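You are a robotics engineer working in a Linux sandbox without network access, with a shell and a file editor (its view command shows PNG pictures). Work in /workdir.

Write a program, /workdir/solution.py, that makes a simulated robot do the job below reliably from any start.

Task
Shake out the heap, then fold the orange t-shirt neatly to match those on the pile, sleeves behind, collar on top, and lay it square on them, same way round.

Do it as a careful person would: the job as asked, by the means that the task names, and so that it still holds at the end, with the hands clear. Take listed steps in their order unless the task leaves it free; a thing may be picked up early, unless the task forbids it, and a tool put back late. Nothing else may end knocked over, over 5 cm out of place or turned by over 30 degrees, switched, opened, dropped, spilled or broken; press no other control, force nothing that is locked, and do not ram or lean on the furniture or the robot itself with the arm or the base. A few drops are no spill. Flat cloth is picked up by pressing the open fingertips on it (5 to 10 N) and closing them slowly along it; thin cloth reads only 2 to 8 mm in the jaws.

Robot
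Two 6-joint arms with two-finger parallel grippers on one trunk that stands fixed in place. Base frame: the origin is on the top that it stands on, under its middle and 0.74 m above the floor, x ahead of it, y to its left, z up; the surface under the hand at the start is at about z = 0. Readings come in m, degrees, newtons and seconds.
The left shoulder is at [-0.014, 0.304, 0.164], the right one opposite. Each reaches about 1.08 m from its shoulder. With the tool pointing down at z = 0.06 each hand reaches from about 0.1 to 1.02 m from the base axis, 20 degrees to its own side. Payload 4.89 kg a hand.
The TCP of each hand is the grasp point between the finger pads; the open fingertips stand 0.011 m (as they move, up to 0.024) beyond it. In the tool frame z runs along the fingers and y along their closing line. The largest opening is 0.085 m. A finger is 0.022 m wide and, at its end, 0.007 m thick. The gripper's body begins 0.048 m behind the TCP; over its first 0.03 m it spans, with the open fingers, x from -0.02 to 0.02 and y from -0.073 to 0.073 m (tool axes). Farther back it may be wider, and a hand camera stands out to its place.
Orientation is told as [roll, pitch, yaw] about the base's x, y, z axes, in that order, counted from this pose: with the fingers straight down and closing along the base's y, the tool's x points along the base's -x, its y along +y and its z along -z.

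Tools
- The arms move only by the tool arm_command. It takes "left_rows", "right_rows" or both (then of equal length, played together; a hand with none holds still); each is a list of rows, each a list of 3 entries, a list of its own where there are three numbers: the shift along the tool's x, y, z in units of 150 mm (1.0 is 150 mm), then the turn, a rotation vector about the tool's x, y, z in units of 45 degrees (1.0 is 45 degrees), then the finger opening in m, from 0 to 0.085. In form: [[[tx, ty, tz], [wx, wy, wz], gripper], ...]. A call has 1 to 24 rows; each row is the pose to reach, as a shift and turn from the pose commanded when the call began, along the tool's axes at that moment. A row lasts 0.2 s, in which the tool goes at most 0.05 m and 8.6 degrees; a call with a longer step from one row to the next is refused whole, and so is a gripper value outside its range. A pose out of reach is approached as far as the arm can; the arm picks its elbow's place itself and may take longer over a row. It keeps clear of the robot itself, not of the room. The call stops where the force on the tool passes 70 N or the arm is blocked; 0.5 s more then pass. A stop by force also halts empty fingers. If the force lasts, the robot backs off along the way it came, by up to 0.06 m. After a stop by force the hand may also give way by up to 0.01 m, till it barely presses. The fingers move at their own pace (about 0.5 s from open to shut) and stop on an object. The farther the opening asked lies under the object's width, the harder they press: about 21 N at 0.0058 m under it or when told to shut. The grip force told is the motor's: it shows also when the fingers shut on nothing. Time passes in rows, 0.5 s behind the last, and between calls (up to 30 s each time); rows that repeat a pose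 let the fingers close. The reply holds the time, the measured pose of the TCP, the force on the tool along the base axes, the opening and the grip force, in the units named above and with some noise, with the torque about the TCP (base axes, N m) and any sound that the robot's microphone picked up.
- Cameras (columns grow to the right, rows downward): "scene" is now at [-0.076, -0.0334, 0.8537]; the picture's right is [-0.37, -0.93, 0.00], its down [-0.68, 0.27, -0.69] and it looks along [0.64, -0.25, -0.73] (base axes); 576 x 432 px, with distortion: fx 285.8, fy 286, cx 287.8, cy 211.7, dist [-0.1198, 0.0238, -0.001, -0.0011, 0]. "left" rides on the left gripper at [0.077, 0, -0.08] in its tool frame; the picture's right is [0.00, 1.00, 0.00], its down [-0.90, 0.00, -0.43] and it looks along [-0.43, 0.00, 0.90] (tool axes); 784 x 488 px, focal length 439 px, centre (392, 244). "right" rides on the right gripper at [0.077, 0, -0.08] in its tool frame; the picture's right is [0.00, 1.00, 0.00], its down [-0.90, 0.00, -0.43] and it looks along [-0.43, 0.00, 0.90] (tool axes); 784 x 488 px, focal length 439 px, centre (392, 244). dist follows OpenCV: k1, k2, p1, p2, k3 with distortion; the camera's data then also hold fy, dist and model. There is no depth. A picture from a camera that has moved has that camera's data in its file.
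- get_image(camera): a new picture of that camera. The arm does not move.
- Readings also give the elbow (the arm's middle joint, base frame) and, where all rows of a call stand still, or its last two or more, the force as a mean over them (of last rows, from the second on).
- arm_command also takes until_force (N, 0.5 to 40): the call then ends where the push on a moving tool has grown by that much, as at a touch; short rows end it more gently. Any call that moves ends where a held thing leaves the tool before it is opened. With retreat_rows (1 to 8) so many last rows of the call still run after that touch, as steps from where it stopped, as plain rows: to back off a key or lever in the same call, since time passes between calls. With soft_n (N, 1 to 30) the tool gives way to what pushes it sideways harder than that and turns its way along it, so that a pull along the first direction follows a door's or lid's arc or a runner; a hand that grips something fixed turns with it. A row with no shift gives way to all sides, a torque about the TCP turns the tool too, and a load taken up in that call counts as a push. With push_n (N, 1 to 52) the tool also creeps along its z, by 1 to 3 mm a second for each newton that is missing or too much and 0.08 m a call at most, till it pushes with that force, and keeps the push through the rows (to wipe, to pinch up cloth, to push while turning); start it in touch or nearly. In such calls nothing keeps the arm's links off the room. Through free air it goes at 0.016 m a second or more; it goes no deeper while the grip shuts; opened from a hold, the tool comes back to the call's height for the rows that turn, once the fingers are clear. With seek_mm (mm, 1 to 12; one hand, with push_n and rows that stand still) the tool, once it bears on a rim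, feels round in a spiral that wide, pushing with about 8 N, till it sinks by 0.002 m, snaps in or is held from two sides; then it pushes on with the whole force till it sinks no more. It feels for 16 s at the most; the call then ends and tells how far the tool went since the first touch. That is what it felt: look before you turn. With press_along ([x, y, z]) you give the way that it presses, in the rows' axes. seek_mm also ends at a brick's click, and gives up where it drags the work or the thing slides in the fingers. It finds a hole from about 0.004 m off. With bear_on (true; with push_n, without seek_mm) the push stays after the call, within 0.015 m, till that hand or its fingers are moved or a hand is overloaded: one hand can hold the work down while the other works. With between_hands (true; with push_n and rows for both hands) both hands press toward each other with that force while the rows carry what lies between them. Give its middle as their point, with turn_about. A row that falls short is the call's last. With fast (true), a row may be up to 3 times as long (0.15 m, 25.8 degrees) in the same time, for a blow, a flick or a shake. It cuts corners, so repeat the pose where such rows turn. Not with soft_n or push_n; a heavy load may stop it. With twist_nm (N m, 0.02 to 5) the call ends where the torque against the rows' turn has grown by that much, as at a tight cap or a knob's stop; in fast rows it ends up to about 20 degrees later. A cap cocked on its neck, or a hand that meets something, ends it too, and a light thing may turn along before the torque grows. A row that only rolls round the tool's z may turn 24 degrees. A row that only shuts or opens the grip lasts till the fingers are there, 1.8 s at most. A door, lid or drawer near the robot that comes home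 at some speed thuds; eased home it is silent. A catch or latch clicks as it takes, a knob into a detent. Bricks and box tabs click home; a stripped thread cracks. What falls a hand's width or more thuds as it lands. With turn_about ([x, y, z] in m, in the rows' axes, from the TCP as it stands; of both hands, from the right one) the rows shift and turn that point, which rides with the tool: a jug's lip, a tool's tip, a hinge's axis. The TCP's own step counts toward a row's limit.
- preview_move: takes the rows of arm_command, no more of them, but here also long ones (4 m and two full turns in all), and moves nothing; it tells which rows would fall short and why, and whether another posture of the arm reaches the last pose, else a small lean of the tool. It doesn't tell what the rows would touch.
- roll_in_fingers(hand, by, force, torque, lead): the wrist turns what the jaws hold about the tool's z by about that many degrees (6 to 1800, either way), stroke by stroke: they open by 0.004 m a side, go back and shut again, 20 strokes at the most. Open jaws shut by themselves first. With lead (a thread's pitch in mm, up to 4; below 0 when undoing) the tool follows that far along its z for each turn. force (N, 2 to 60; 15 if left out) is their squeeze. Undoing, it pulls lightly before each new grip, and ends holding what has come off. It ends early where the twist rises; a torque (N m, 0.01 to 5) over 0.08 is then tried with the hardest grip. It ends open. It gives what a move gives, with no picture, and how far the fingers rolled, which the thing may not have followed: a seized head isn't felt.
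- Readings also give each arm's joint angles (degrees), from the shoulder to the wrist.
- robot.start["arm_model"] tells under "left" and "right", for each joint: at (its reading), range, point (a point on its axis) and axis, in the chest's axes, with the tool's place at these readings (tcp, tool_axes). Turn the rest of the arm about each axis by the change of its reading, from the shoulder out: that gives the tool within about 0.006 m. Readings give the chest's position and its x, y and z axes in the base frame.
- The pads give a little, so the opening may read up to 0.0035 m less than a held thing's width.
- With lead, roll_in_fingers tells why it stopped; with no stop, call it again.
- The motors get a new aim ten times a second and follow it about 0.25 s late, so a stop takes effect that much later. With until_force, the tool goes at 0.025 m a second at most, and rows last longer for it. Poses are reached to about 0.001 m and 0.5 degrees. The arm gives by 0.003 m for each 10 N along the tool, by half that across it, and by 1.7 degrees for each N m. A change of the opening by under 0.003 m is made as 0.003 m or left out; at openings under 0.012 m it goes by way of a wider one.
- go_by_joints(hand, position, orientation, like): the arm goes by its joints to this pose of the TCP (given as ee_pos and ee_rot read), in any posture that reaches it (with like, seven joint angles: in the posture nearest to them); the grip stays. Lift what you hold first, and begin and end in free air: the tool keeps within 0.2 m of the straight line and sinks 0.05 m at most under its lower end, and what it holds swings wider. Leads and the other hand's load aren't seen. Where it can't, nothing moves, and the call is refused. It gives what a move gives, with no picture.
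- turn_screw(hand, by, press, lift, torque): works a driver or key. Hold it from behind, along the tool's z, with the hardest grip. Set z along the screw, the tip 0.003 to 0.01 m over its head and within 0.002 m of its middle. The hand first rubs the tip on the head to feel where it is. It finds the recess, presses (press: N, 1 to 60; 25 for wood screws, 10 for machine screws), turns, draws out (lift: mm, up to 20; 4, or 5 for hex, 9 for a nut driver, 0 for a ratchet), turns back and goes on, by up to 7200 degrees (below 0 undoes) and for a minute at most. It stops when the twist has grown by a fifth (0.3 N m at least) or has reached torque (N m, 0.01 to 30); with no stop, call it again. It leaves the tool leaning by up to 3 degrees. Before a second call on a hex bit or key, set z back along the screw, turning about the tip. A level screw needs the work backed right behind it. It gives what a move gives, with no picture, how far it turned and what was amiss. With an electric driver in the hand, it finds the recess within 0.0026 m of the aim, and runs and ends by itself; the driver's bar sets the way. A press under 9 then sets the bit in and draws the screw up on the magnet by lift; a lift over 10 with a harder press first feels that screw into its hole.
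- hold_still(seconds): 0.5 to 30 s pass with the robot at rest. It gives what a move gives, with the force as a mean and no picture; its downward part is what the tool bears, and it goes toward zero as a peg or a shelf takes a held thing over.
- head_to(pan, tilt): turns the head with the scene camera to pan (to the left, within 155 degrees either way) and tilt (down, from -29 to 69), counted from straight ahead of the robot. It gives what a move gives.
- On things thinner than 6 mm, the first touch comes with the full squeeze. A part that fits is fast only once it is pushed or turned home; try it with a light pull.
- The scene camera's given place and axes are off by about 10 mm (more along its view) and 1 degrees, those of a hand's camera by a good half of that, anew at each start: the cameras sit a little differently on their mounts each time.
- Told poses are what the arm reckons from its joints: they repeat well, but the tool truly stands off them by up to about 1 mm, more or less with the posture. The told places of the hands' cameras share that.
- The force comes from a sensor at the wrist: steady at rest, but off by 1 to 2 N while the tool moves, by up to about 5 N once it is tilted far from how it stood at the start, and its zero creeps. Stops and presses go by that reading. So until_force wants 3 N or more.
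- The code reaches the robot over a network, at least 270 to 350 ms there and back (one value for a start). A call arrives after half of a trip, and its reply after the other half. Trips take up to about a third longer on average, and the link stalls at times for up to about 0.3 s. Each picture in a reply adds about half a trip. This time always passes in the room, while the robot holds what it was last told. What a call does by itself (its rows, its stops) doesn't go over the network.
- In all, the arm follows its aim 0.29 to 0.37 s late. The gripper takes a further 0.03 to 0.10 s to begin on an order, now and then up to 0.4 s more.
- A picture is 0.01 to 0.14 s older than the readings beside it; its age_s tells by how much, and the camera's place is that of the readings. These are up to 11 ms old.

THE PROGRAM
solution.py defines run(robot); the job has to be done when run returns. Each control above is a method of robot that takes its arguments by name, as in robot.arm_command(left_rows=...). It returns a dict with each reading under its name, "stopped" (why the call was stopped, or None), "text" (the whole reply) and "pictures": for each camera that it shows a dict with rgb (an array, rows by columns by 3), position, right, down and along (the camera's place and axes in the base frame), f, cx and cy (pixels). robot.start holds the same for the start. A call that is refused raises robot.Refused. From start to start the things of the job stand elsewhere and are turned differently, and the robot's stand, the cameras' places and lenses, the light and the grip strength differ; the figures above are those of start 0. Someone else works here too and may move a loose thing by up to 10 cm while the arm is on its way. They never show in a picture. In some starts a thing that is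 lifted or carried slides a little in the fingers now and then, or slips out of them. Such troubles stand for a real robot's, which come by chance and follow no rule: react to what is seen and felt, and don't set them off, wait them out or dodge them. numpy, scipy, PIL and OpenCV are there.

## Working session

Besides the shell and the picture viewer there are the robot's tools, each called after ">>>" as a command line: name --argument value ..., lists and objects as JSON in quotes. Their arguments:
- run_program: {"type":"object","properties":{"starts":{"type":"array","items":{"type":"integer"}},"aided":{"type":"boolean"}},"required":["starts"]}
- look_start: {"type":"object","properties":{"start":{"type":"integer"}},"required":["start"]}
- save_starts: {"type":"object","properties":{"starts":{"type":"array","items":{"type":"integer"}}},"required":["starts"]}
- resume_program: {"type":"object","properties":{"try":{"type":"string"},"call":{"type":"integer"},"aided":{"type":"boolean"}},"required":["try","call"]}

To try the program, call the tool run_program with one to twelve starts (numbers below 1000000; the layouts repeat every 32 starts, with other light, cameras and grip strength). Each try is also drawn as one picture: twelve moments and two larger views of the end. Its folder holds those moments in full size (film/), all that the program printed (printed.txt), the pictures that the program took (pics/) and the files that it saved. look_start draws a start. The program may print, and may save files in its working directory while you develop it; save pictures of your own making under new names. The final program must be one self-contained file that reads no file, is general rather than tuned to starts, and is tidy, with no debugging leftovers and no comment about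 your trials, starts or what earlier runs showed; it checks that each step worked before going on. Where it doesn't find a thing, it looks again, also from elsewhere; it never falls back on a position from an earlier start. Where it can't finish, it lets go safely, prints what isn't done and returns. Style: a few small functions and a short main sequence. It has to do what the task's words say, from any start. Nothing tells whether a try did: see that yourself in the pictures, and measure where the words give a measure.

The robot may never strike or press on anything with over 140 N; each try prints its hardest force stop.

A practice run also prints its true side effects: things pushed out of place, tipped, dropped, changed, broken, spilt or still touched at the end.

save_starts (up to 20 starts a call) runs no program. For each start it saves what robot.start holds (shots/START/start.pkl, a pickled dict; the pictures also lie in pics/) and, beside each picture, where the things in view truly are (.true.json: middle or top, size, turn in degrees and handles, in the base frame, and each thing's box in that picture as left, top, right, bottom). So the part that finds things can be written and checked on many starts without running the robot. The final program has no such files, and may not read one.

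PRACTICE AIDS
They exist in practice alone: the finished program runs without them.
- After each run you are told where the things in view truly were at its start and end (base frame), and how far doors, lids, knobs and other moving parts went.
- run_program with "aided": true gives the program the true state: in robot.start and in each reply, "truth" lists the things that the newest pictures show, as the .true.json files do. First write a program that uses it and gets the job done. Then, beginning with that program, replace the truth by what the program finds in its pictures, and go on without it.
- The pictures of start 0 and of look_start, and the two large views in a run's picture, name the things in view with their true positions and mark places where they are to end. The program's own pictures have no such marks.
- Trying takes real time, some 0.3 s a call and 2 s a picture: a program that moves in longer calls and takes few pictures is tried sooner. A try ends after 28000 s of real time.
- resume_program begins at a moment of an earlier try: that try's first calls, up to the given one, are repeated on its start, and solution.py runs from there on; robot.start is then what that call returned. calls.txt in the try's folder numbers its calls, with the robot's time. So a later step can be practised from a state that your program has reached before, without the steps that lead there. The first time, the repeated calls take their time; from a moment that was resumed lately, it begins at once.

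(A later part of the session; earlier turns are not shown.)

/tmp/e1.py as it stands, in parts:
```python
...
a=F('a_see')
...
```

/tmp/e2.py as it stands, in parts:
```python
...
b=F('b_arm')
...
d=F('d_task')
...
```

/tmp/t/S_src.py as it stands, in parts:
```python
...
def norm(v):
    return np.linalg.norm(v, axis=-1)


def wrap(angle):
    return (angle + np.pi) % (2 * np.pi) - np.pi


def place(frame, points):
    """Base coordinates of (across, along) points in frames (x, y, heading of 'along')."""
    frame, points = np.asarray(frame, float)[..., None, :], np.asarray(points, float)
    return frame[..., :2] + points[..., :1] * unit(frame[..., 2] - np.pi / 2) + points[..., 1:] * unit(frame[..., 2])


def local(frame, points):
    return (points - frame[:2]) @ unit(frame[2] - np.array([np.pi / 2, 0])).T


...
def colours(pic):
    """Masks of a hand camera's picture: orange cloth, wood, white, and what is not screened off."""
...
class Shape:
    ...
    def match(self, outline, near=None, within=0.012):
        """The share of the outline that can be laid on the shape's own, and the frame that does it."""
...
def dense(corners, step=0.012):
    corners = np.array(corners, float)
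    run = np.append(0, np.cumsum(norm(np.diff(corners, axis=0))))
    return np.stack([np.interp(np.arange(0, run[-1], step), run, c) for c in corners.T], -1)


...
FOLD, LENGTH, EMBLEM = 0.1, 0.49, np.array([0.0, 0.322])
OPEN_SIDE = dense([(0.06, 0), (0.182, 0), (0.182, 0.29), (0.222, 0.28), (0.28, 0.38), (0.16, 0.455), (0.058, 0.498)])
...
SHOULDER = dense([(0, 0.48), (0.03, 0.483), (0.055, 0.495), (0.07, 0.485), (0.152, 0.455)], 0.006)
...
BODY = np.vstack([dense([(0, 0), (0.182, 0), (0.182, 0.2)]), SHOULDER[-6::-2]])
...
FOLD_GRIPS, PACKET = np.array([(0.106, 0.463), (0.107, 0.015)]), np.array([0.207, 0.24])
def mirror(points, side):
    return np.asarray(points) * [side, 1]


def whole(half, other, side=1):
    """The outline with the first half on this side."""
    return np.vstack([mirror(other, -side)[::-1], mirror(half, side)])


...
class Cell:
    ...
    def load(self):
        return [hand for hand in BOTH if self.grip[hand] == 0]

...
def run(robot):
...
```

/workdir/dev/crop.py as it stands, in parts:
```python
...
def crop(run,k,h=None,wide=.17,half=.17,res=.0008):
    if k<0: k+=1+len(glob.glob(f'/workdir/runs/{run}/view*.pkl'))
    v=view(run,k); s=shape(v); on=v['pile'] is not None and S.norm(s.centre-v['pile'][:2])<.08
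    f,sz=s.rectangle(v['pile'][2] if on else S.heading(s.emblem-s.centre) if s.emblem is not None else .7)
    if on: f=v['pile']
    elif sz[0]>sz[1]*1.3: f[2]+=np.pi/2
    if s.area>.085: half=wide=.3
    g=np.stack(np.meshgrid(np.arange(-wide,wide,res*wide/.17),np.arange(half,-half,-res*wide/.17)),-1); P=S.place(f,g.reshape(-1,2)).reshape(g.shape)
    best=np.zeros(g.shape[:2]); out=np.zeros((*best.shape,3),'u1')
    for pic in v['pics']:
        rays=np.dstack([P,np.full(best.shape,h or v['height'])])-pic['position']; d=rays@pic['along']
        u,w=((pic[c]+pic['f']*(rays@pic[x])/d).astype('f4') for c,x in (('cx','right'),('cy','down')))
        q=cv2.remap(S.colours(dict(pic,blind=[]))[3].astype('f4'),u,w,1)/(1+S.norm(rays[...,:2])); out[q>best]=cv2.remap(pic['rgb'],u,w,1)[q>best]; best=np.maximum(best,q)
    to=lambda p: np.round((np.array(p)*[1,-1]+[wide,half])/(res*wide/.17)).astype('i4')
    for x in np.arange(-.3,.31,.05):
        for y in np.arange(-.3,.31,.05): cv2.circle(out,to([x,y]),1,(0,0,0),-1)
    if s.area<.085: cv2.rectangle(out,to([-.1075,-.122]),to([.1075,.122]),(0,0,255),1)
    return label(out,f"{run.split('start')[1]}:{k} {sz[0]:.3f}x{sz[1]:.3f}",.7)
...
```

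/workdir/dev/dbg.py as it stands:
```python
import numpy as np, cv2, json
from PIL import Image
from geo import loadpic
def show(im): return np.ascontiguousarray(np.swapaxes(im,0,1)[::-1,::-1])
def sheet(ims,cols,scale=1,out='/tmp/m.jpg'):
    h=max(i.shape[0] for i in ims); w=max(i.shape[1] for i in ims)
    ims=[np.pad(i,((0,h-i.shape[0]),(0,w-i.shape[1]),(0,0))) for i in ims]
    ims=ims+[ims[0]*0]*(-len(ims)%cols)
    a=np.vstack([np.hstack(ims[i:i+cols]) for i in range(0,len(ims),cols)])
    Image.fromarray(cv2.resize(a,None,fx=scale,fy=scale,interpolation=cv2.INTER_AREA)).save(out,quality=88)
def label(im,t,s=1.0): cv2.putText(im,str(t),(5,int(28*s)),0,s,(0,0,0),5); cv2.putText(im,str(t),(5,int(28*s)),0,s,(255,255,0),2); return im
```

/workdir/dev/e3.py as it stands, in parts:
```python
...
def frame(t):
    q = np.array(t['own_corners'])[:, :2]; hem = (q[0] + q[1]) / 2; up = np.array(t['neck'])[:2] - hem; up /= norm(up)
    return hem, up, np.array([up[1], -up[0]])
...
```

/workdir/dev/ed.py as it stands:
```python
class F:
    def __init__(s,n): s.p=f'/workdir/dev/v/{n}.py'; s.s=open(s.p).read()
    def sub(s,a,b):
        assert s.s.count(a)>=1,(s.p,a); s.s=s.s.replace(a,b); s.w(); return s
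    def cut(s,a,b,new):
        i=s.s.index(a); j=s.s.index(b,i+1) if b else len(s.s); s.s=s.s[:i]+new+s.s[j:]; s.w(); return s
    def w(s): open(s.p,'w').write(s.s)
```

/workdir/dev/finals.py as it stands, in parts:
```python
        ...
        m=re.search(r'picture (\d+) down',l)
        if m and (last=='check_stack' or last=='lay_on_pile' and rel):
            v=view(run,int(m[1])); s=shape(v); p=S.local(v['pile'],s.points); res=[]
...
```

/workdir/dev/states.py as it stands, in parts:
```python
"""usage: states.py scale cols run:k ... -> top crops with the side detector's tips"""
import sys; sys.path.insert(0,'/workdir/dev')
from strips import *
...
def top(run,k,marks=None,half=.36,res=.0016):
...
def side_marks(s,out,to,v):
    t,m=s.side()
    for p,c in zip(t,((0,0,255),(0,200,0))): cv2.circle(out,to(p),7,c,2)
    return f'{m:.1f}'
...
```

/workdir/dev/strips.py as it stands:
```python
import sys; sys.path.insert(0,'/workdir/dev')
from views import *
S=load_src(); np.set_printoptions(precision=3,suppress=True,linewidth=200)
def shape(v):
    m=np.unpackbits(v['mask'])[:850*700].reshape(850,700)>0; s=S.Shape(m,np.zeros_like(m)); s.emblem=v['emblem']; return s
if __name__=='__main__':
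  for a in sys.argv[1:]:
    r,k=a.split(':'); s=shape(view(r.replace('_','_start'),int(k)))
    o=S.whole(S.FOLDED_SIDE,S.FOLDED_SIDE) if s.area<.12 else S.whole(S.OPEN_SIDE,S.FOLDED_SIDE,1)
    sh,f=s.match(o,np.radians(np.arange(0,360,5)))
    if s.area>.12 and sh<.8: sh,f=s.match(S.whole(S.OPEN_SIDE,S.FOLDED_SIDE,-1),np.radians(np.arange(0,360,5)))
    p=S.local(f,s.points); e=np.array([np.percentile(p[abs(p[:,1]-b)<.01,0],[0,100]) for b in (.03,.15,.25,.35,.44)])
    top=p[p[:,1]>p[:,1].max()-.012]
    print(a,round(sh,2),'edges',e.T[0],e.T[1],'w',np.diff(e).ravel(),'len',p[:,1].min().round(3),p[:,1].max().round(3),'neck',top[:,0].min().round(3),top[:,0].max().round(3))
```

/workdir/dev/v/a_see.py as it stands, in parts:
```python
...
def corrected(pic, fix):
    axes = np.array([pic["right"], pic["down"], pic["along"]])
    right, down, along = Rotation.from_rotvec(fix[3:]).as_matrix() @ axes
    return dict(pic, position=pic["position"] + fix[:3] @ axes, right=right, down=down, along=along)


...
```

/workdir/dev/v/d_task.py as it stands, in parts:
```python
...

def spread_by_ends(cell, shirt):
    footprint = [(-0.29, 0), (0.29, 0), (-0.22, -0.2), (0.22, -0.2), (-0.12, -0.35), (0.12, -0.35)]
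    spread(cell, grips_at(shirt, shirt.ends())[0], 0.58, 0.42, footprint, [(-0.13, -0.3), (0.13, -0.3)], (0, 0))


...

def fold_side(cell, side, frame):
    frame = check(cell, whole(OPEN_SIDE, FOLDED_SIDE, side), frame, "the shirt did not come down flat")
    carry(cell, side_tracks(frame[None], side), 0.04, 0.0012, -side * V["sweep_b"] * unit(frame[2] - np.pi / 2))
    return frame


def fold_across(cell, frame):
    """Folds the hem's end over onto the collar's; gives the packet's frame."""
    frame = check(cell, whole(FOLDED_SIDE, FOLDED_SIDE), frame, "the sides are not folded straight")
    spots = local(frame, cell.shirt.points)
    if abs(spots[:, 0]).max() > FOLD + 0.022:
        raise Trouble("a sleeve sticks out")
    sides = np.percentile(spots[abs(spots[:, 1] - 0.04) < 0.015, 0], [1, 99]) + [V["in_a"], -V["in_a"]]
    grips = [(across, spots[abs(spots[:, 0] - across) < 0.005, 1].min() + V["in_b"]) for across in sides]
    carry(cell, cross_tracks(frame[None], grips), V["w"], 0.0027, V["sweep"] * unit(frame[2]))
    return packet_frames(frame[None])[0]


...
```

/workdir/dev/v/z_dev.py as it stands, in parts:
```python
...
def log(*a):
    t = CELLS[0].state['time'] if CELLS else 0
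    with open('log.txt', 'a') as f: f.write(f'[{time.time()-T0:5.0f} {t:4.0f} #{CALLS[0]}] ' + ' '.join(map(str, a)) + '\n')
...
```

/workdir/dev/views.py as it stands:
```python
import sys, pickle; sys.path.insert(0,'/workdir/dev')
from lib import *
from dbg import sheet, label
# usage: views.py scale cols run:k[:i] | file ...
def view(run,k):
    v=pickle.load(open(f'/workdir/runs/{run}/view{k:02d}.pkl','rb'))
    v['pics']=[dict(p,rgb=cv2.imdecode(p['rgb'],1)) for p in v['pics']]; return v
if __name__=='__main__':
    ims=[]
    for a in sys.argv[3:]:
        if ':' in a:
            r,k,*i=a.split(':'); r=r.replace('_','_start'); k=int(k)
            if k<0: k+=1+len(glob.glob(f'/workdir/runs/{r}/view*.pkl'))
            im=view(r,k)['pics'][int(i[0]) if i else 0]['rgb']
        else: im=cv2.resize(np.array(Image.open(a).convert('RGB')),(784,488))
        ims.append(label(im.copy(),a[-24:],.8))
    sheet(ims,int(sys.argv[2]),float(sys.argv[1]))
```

View /tmp/m.jpg

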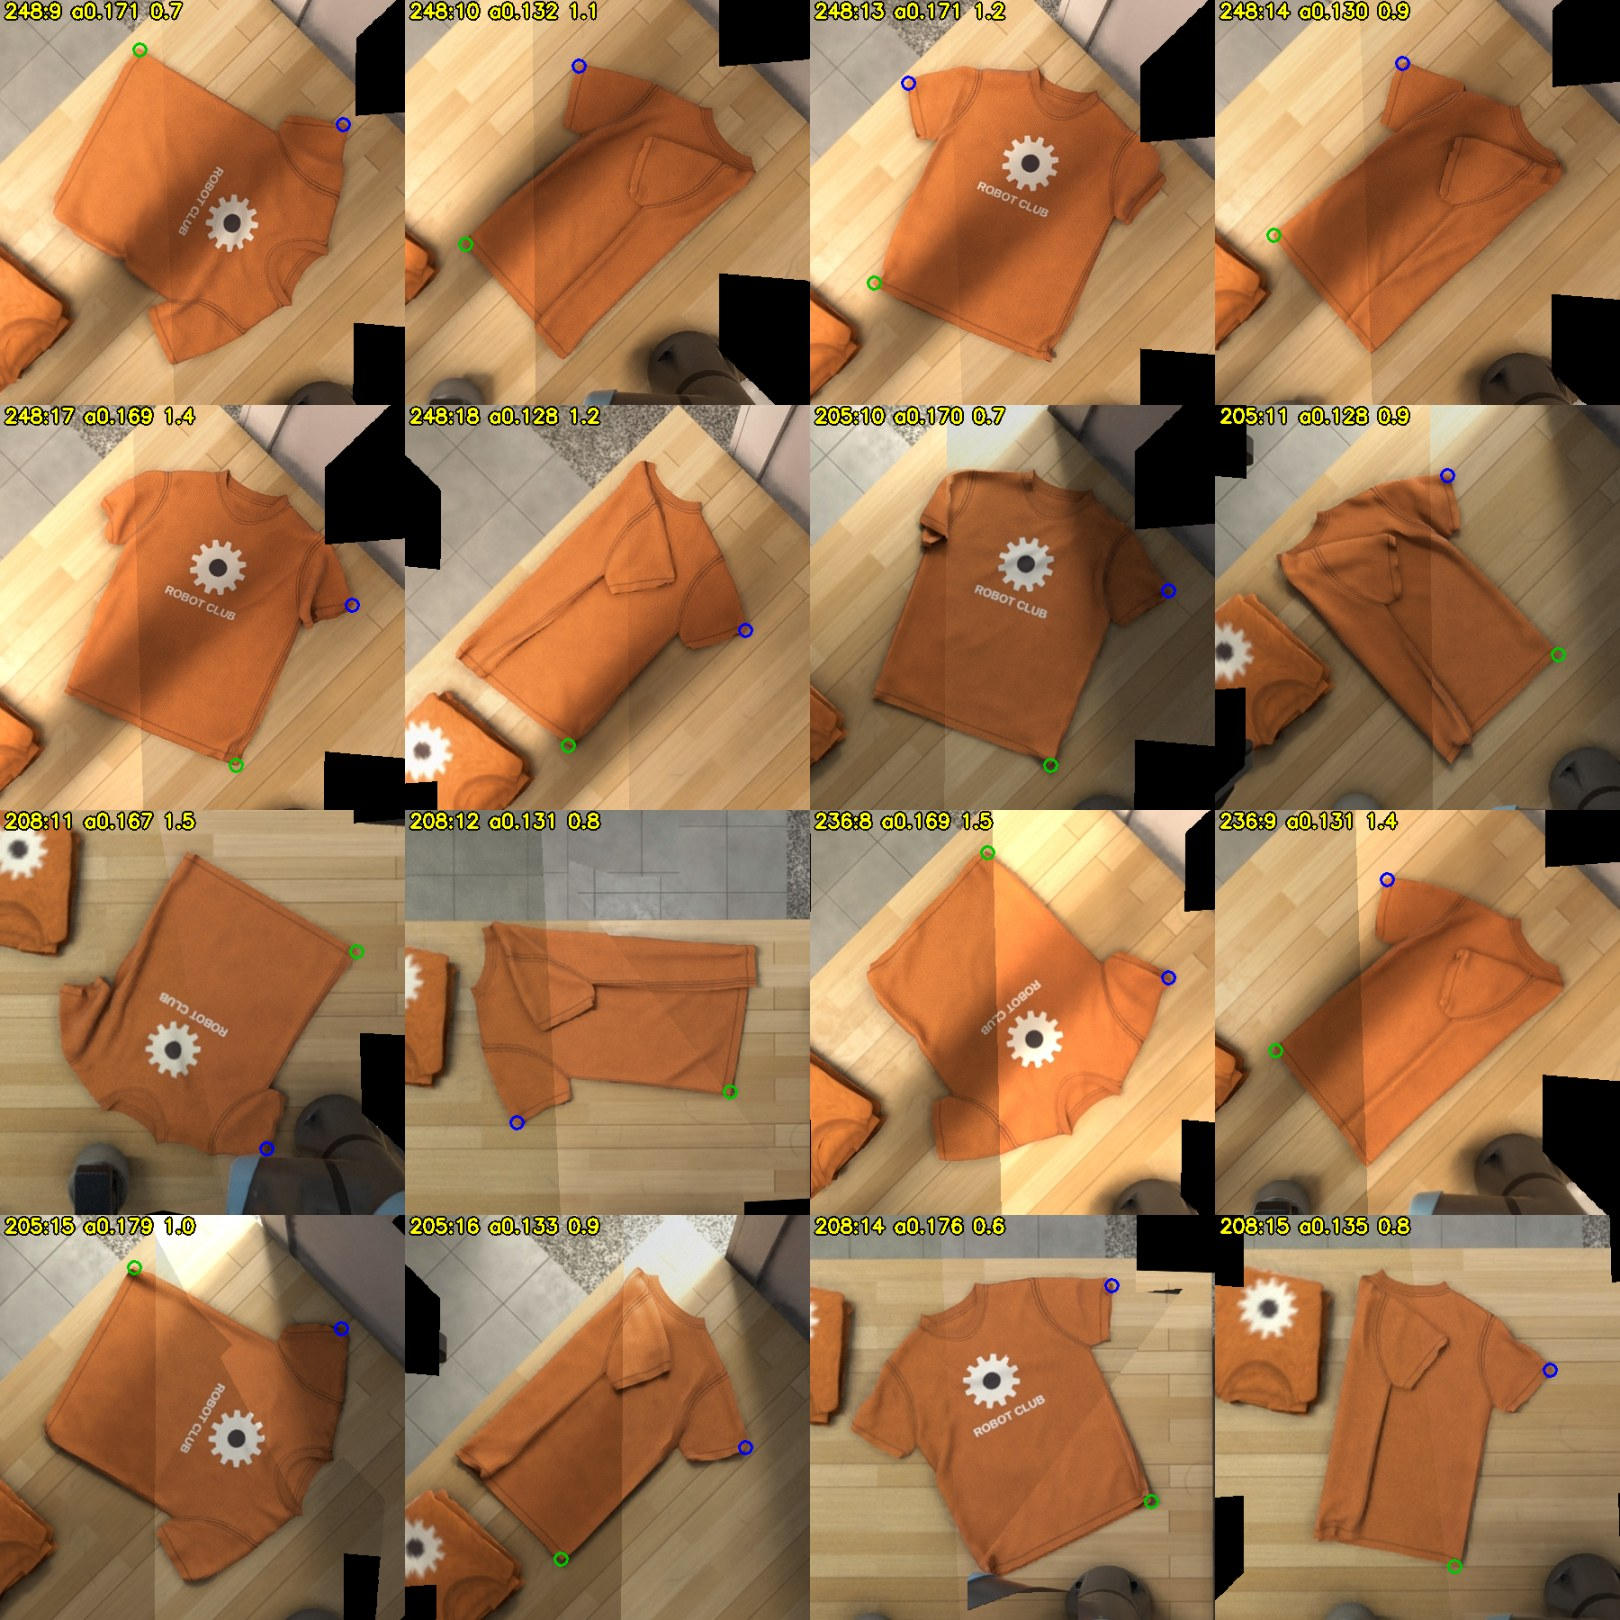

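```bash
cd /workdir; cat > dev/seq.py <<'E'
"""usage: seq.py scale cols batch start... [FROM=k] -> each look with the move that followed"""
import sys,re; sys.path.insert(0,'/workdir/dev')
from states import *
ims=[]
for s in sys.argv[4:]:
    s,*rng=s.split(':'); run=f'{sys.argv[3]}_start{s}'; items=[]; prev=''
    for l in open(f'runs/{run}/log.txt'):
        m=re.search(r'picture (\d+) (look|down)',l)
        if m: items.append([int(m[1]),prev])
        elif '>> ' in l and 'let_go' not in l:
            mv=l.split('>> ')[1].strip().replace('spread_by_','')
            if mv not in ('fold_side','fold_across','lay_on_pile','check_stack') or True: last=mv
        elif ' release ' in l: prev=last
    lo,hi=(int(rng[0]),int(rng[1])) if rng else (int(os.environ.get('FROM',4)),99)
    for k,mv in items:
        if lo<=k<=hi: ims.append(top(run,k,lambda s,out,to,v: (side_marks(s,out,to,v),mv)[1]))
sheet(ims,int(sys.argv[2]),float(sys.argv[1]))
E
python3 dev/seq.py .6 7 012 205:4:10 212:6:12 236:3:9 241:4:10 243:4:10 248:3:9 251:3:9
```

```text
(no output)
```

View /tmp/m.jpg

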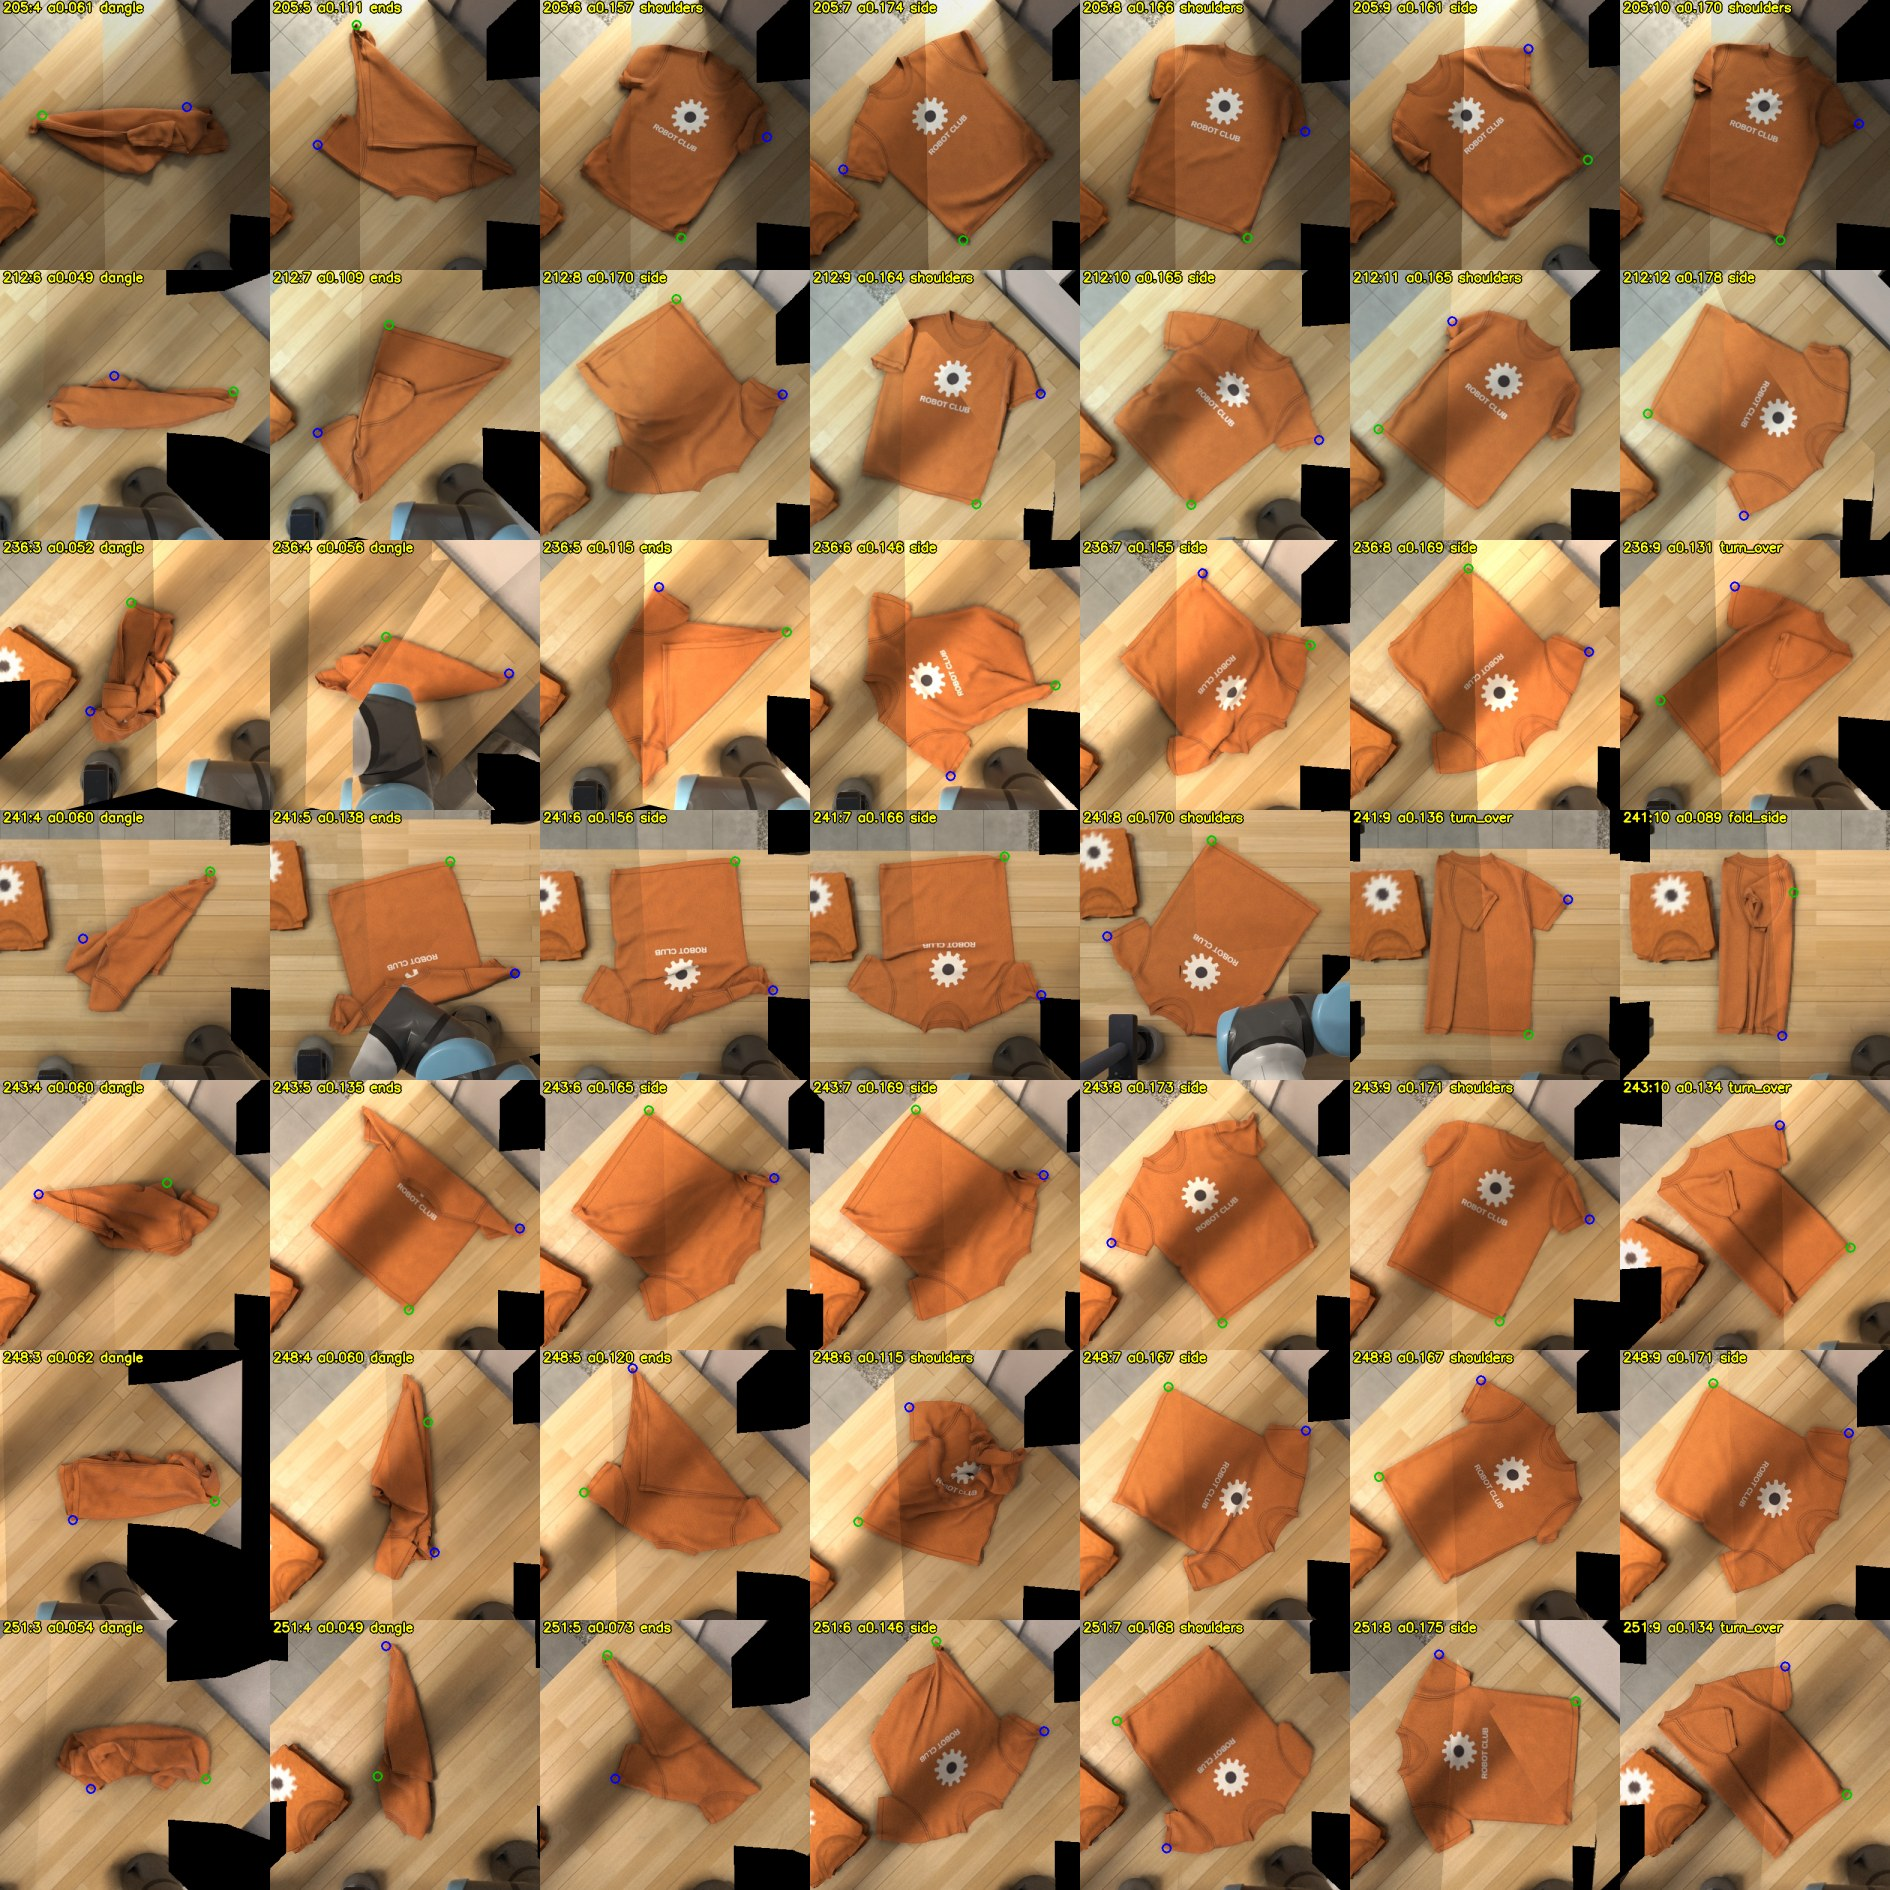

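```bash
cd /workdir; a=""; for p in 205:16 208:15 212:13 236:12 241:9 243:10 251:9 193:18; do s=${p%:*}; k=${p#*:}; a="$a 012_$s:$k 012_$s:$((k+1)) 012_$s:$((k+3)) 012_$s:$((k+4)):.056"; done; python3 dev/crop.py .56 8 $a
```

```text
(no output)
```

View /tmp/m.jpg

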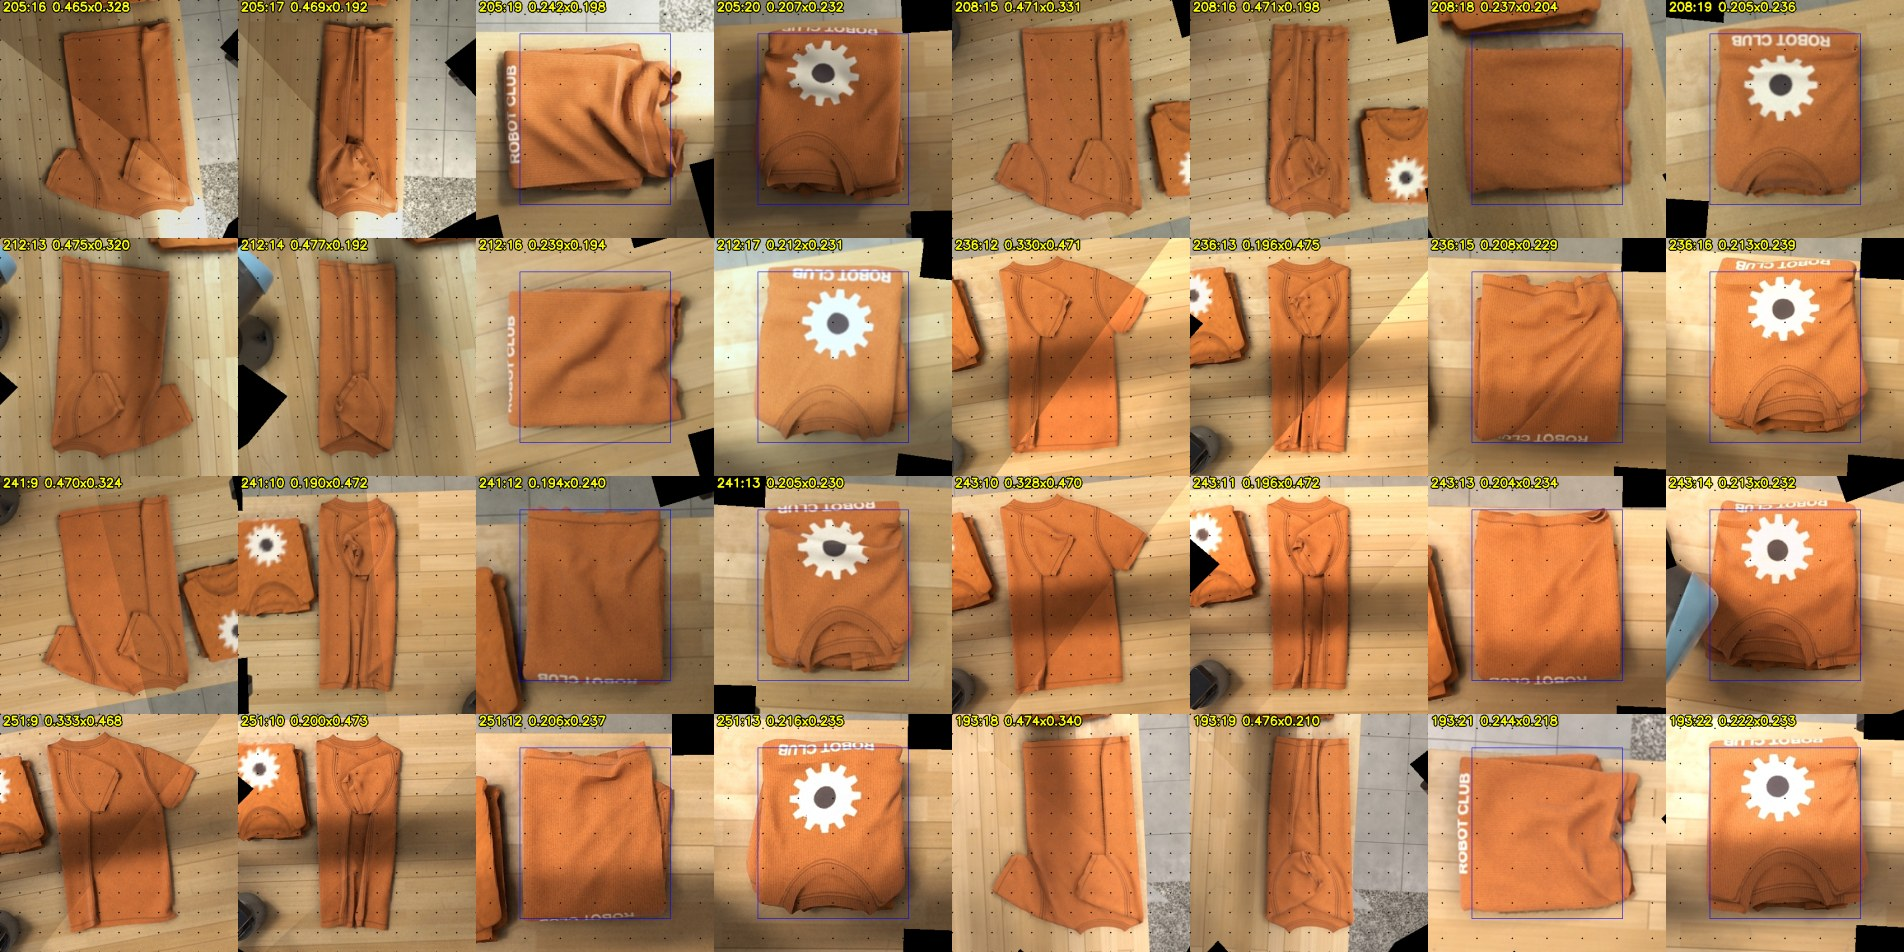

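```bash
cd /workdir; cat > dev/stripzoom.py <<'E'
import sys; sys.path.insert(0,'/workdir/dev')
from strips import *
from dbg import sheet,label
def zoom(run,k,res=.0008):
    v=view(run,k); s=shape(v)
    outs=[S.whole(S.FOLDED_SIDE,S.FOLDED_SIDE)] if s.area<.115 else [S.whole(S.OPEN_SIDE,S.FOLDED_SIDE,d) for d in (-1,1)]
    sh,f=max((s.match(o) for o in outs),key=lambda m:m[0]); wide=.14 if s.area<.115 else .29
    g=np.stack(np.meshgrid(np.arange(-wide,wide,res),np.arange(.52,-.03,-res)),-1); P=S.place(f,g.reshape(-1,2)).reshape(g.shape)
    best=np.zeros(g.shape[:2]); out=np.zeros((*best.shape,3),'u1')
    for pic in v['pics']:
        rays=np.dstack([P,np.full(best.shape,.006)])-pic['position']; d=rays@pic['along']
        u,w=((pic[c]+pic['f']*(rays@pic[x])/d).astype('f4') for c,x in (('cx','right'),('cy','down')))
        q=cv2.remap(S.colours(dict(pic,blind=[]))[3].astype('f4'),u,w,1)/(1+S.norm(rays[...,:2])); out[q>best]=cv2.remap(pic['rgb'],u,w,cv2.INTER_CUBIC)[q>best]; best=np.maximum(best,q)
    to=lambda p: np.round((np.array(p)*[1,-1]+[wide,.52])/res).astype('i4')
    for x in np.arange(-.3,.31,.05):
        for y in np.arange(0,.51,.05): cv2.circle(out,to([x,y]),1,(0,0,0),-1)
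    return label(out,f"{run.split('start')[1]}:{k} {sh:.2f}",.7)
if __name__=='__main__':
    sheet([zoom(a.split(':')[0].replace('_','_start'),int(a.split(':')[1])) for a in sys.argv[3:]],int(sys.argv[2]),float(sys.argv[1]))
E
python3 dev/stripzoom.py 1 5 012_226:4 012_193:4 012_251:10 012_241:10 012_205:17 012_212:14 012_243:11 012_236:13 011_129:4 011_131:4
```

```text
(no output)
```

View /tmp/m.jpg

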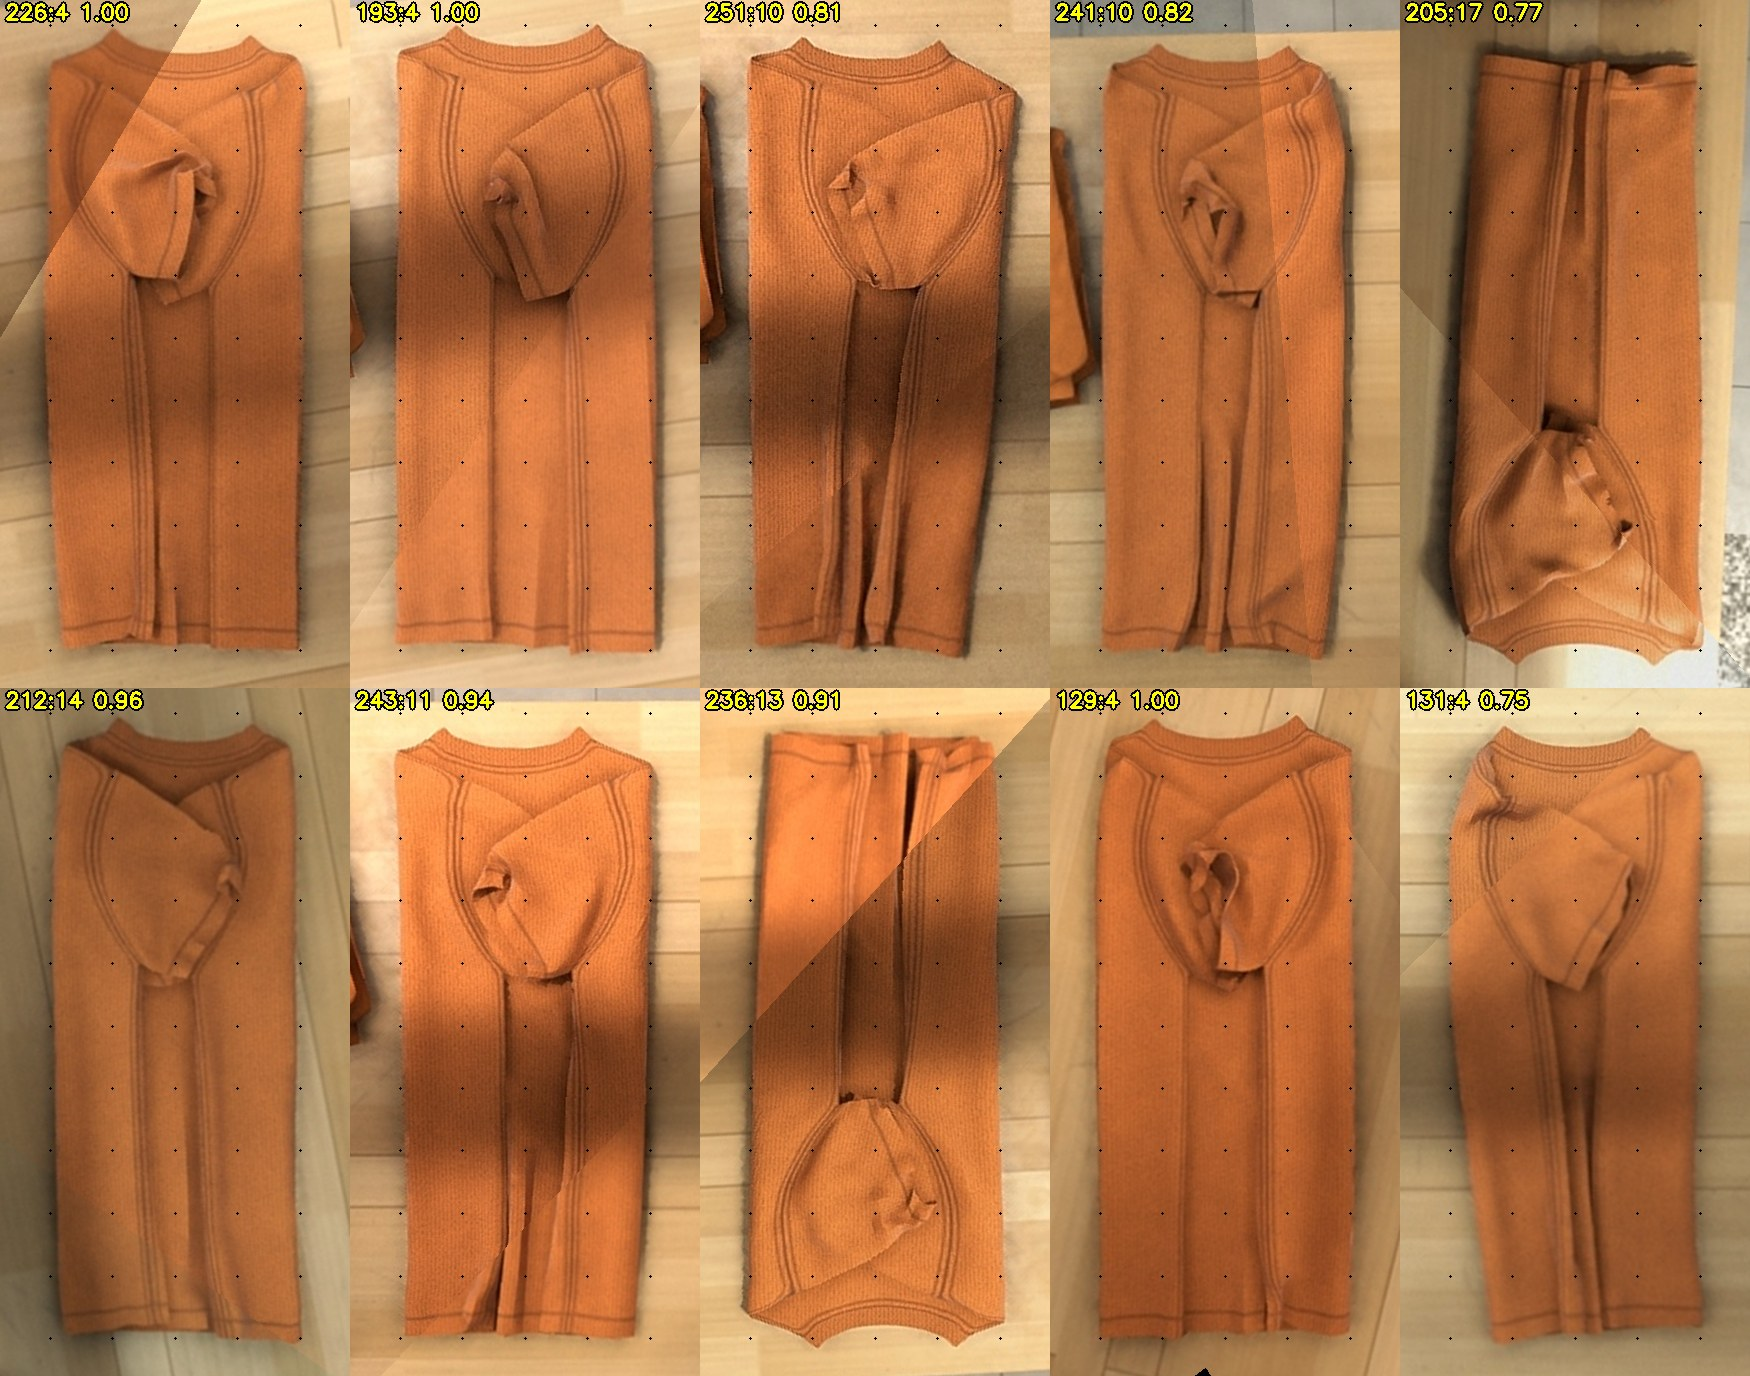

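```bash
cd /workdir; cat > /tmp/e.py <<'E'
import sys; sys.path.insert(0,'/workdir/dev')
from ed import F
f=F('a_see')
f.sub('''        frame = frames[((inner > 0) & (outer < 0)).sum(1).argmax()]
''','''        return self.refine(outline, frames[((inner > 0) & (outer < 0)).sum(1).argmax()], within)

    def refine(self, outline, frame, within=0.012):
''')
f.sub('''    def ends(self):''','''    def corner(self, frame, way):
        """The outline's farthest point in this direction of the frame."""
        return self.hull[(local(frame, self.hull) @ way).argmax()]

    def ends(self):''')
E
python3 /tmp/e.py; cat > dev/opentest.py <<'E'
import sys,re; sys.path.insert(0,'/workdir/dev')
from states import *
globals().update({k:getattr(S,k) for k in 'whole mirror place local norm wrap dense SHOULDER BODY EMBLEM FOLD_GRIPS OPEN_SIDE'.split()})
WAIST=dense([(0,0),(0.175,0),(0.175,0.12)])
def marks(s,out,to,v):
    fits=[s.match(whole(BODY*[.96,1],BODY*[.96,1]),within=.02)]
    sh,f=fits[0]
    ts,t=s.refine(whole(SHOULDER,SHOULDER),f,.008); bs,b=s.refine(whole(WAIST,WAIST),f)
    e=local(t,s.emblem)-EMBLEM; d=local(b,place(t,[(0,.48)])[0])-[0,.48]
    cv2.polylines(out,[to(place(t,whole(SHOULDER,SHOULDER)))],False,(0,0,255),1); cv2.polylines(out,[to(place(b,whole(WAIST,WAIST)))],False,(0,130,0),1)
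    for side in (-1,1):
        for fr,g in zip((t,b),mirror(FOLD_GRIPS,side)): cv2.circle(out,to(place(fr,[g])[0]),4,(0,0,255),-1)
    cv2.putText(out,f'{sh:.2f} t{ts:.2f} b{bs:.2f} h{np.degrees(wrap(t[2]-b[2])):.0f}',(5,415),0,.7,(0,0,160),2)
    cv2.putText(out,f'e{e[0]*1000:.0f},{e[1]*1000:.0f} d{d[0]*1000:.0f},{d[1]*1000:.0f}',(5,442),0,.7,(0,0,160),2)
    return ''
ims=[]
for run in sorted(os.path.basename(r) for b in sys.argv[3:] for r in glob.glob(f'runs/{b}*')):
    for f in sorted(glob.glob(f'runs/{run}/view*.pkl')):
        k=int(f[-6:-4]); v=pickle.load(open(f,'rb'))
        if v['mask'] is None or v['emblem'] is None: continue
        if .15<np.unpackbits(v['mask']).sum()*4e-6<.184: ims.append(top(run,k,marks))
print(len(ims)); sheet(ims,int(sys.argv[2]),float(sys.argv[1]))
E
python3 dev/opentest.py .55 8 012
```

```text
38
```

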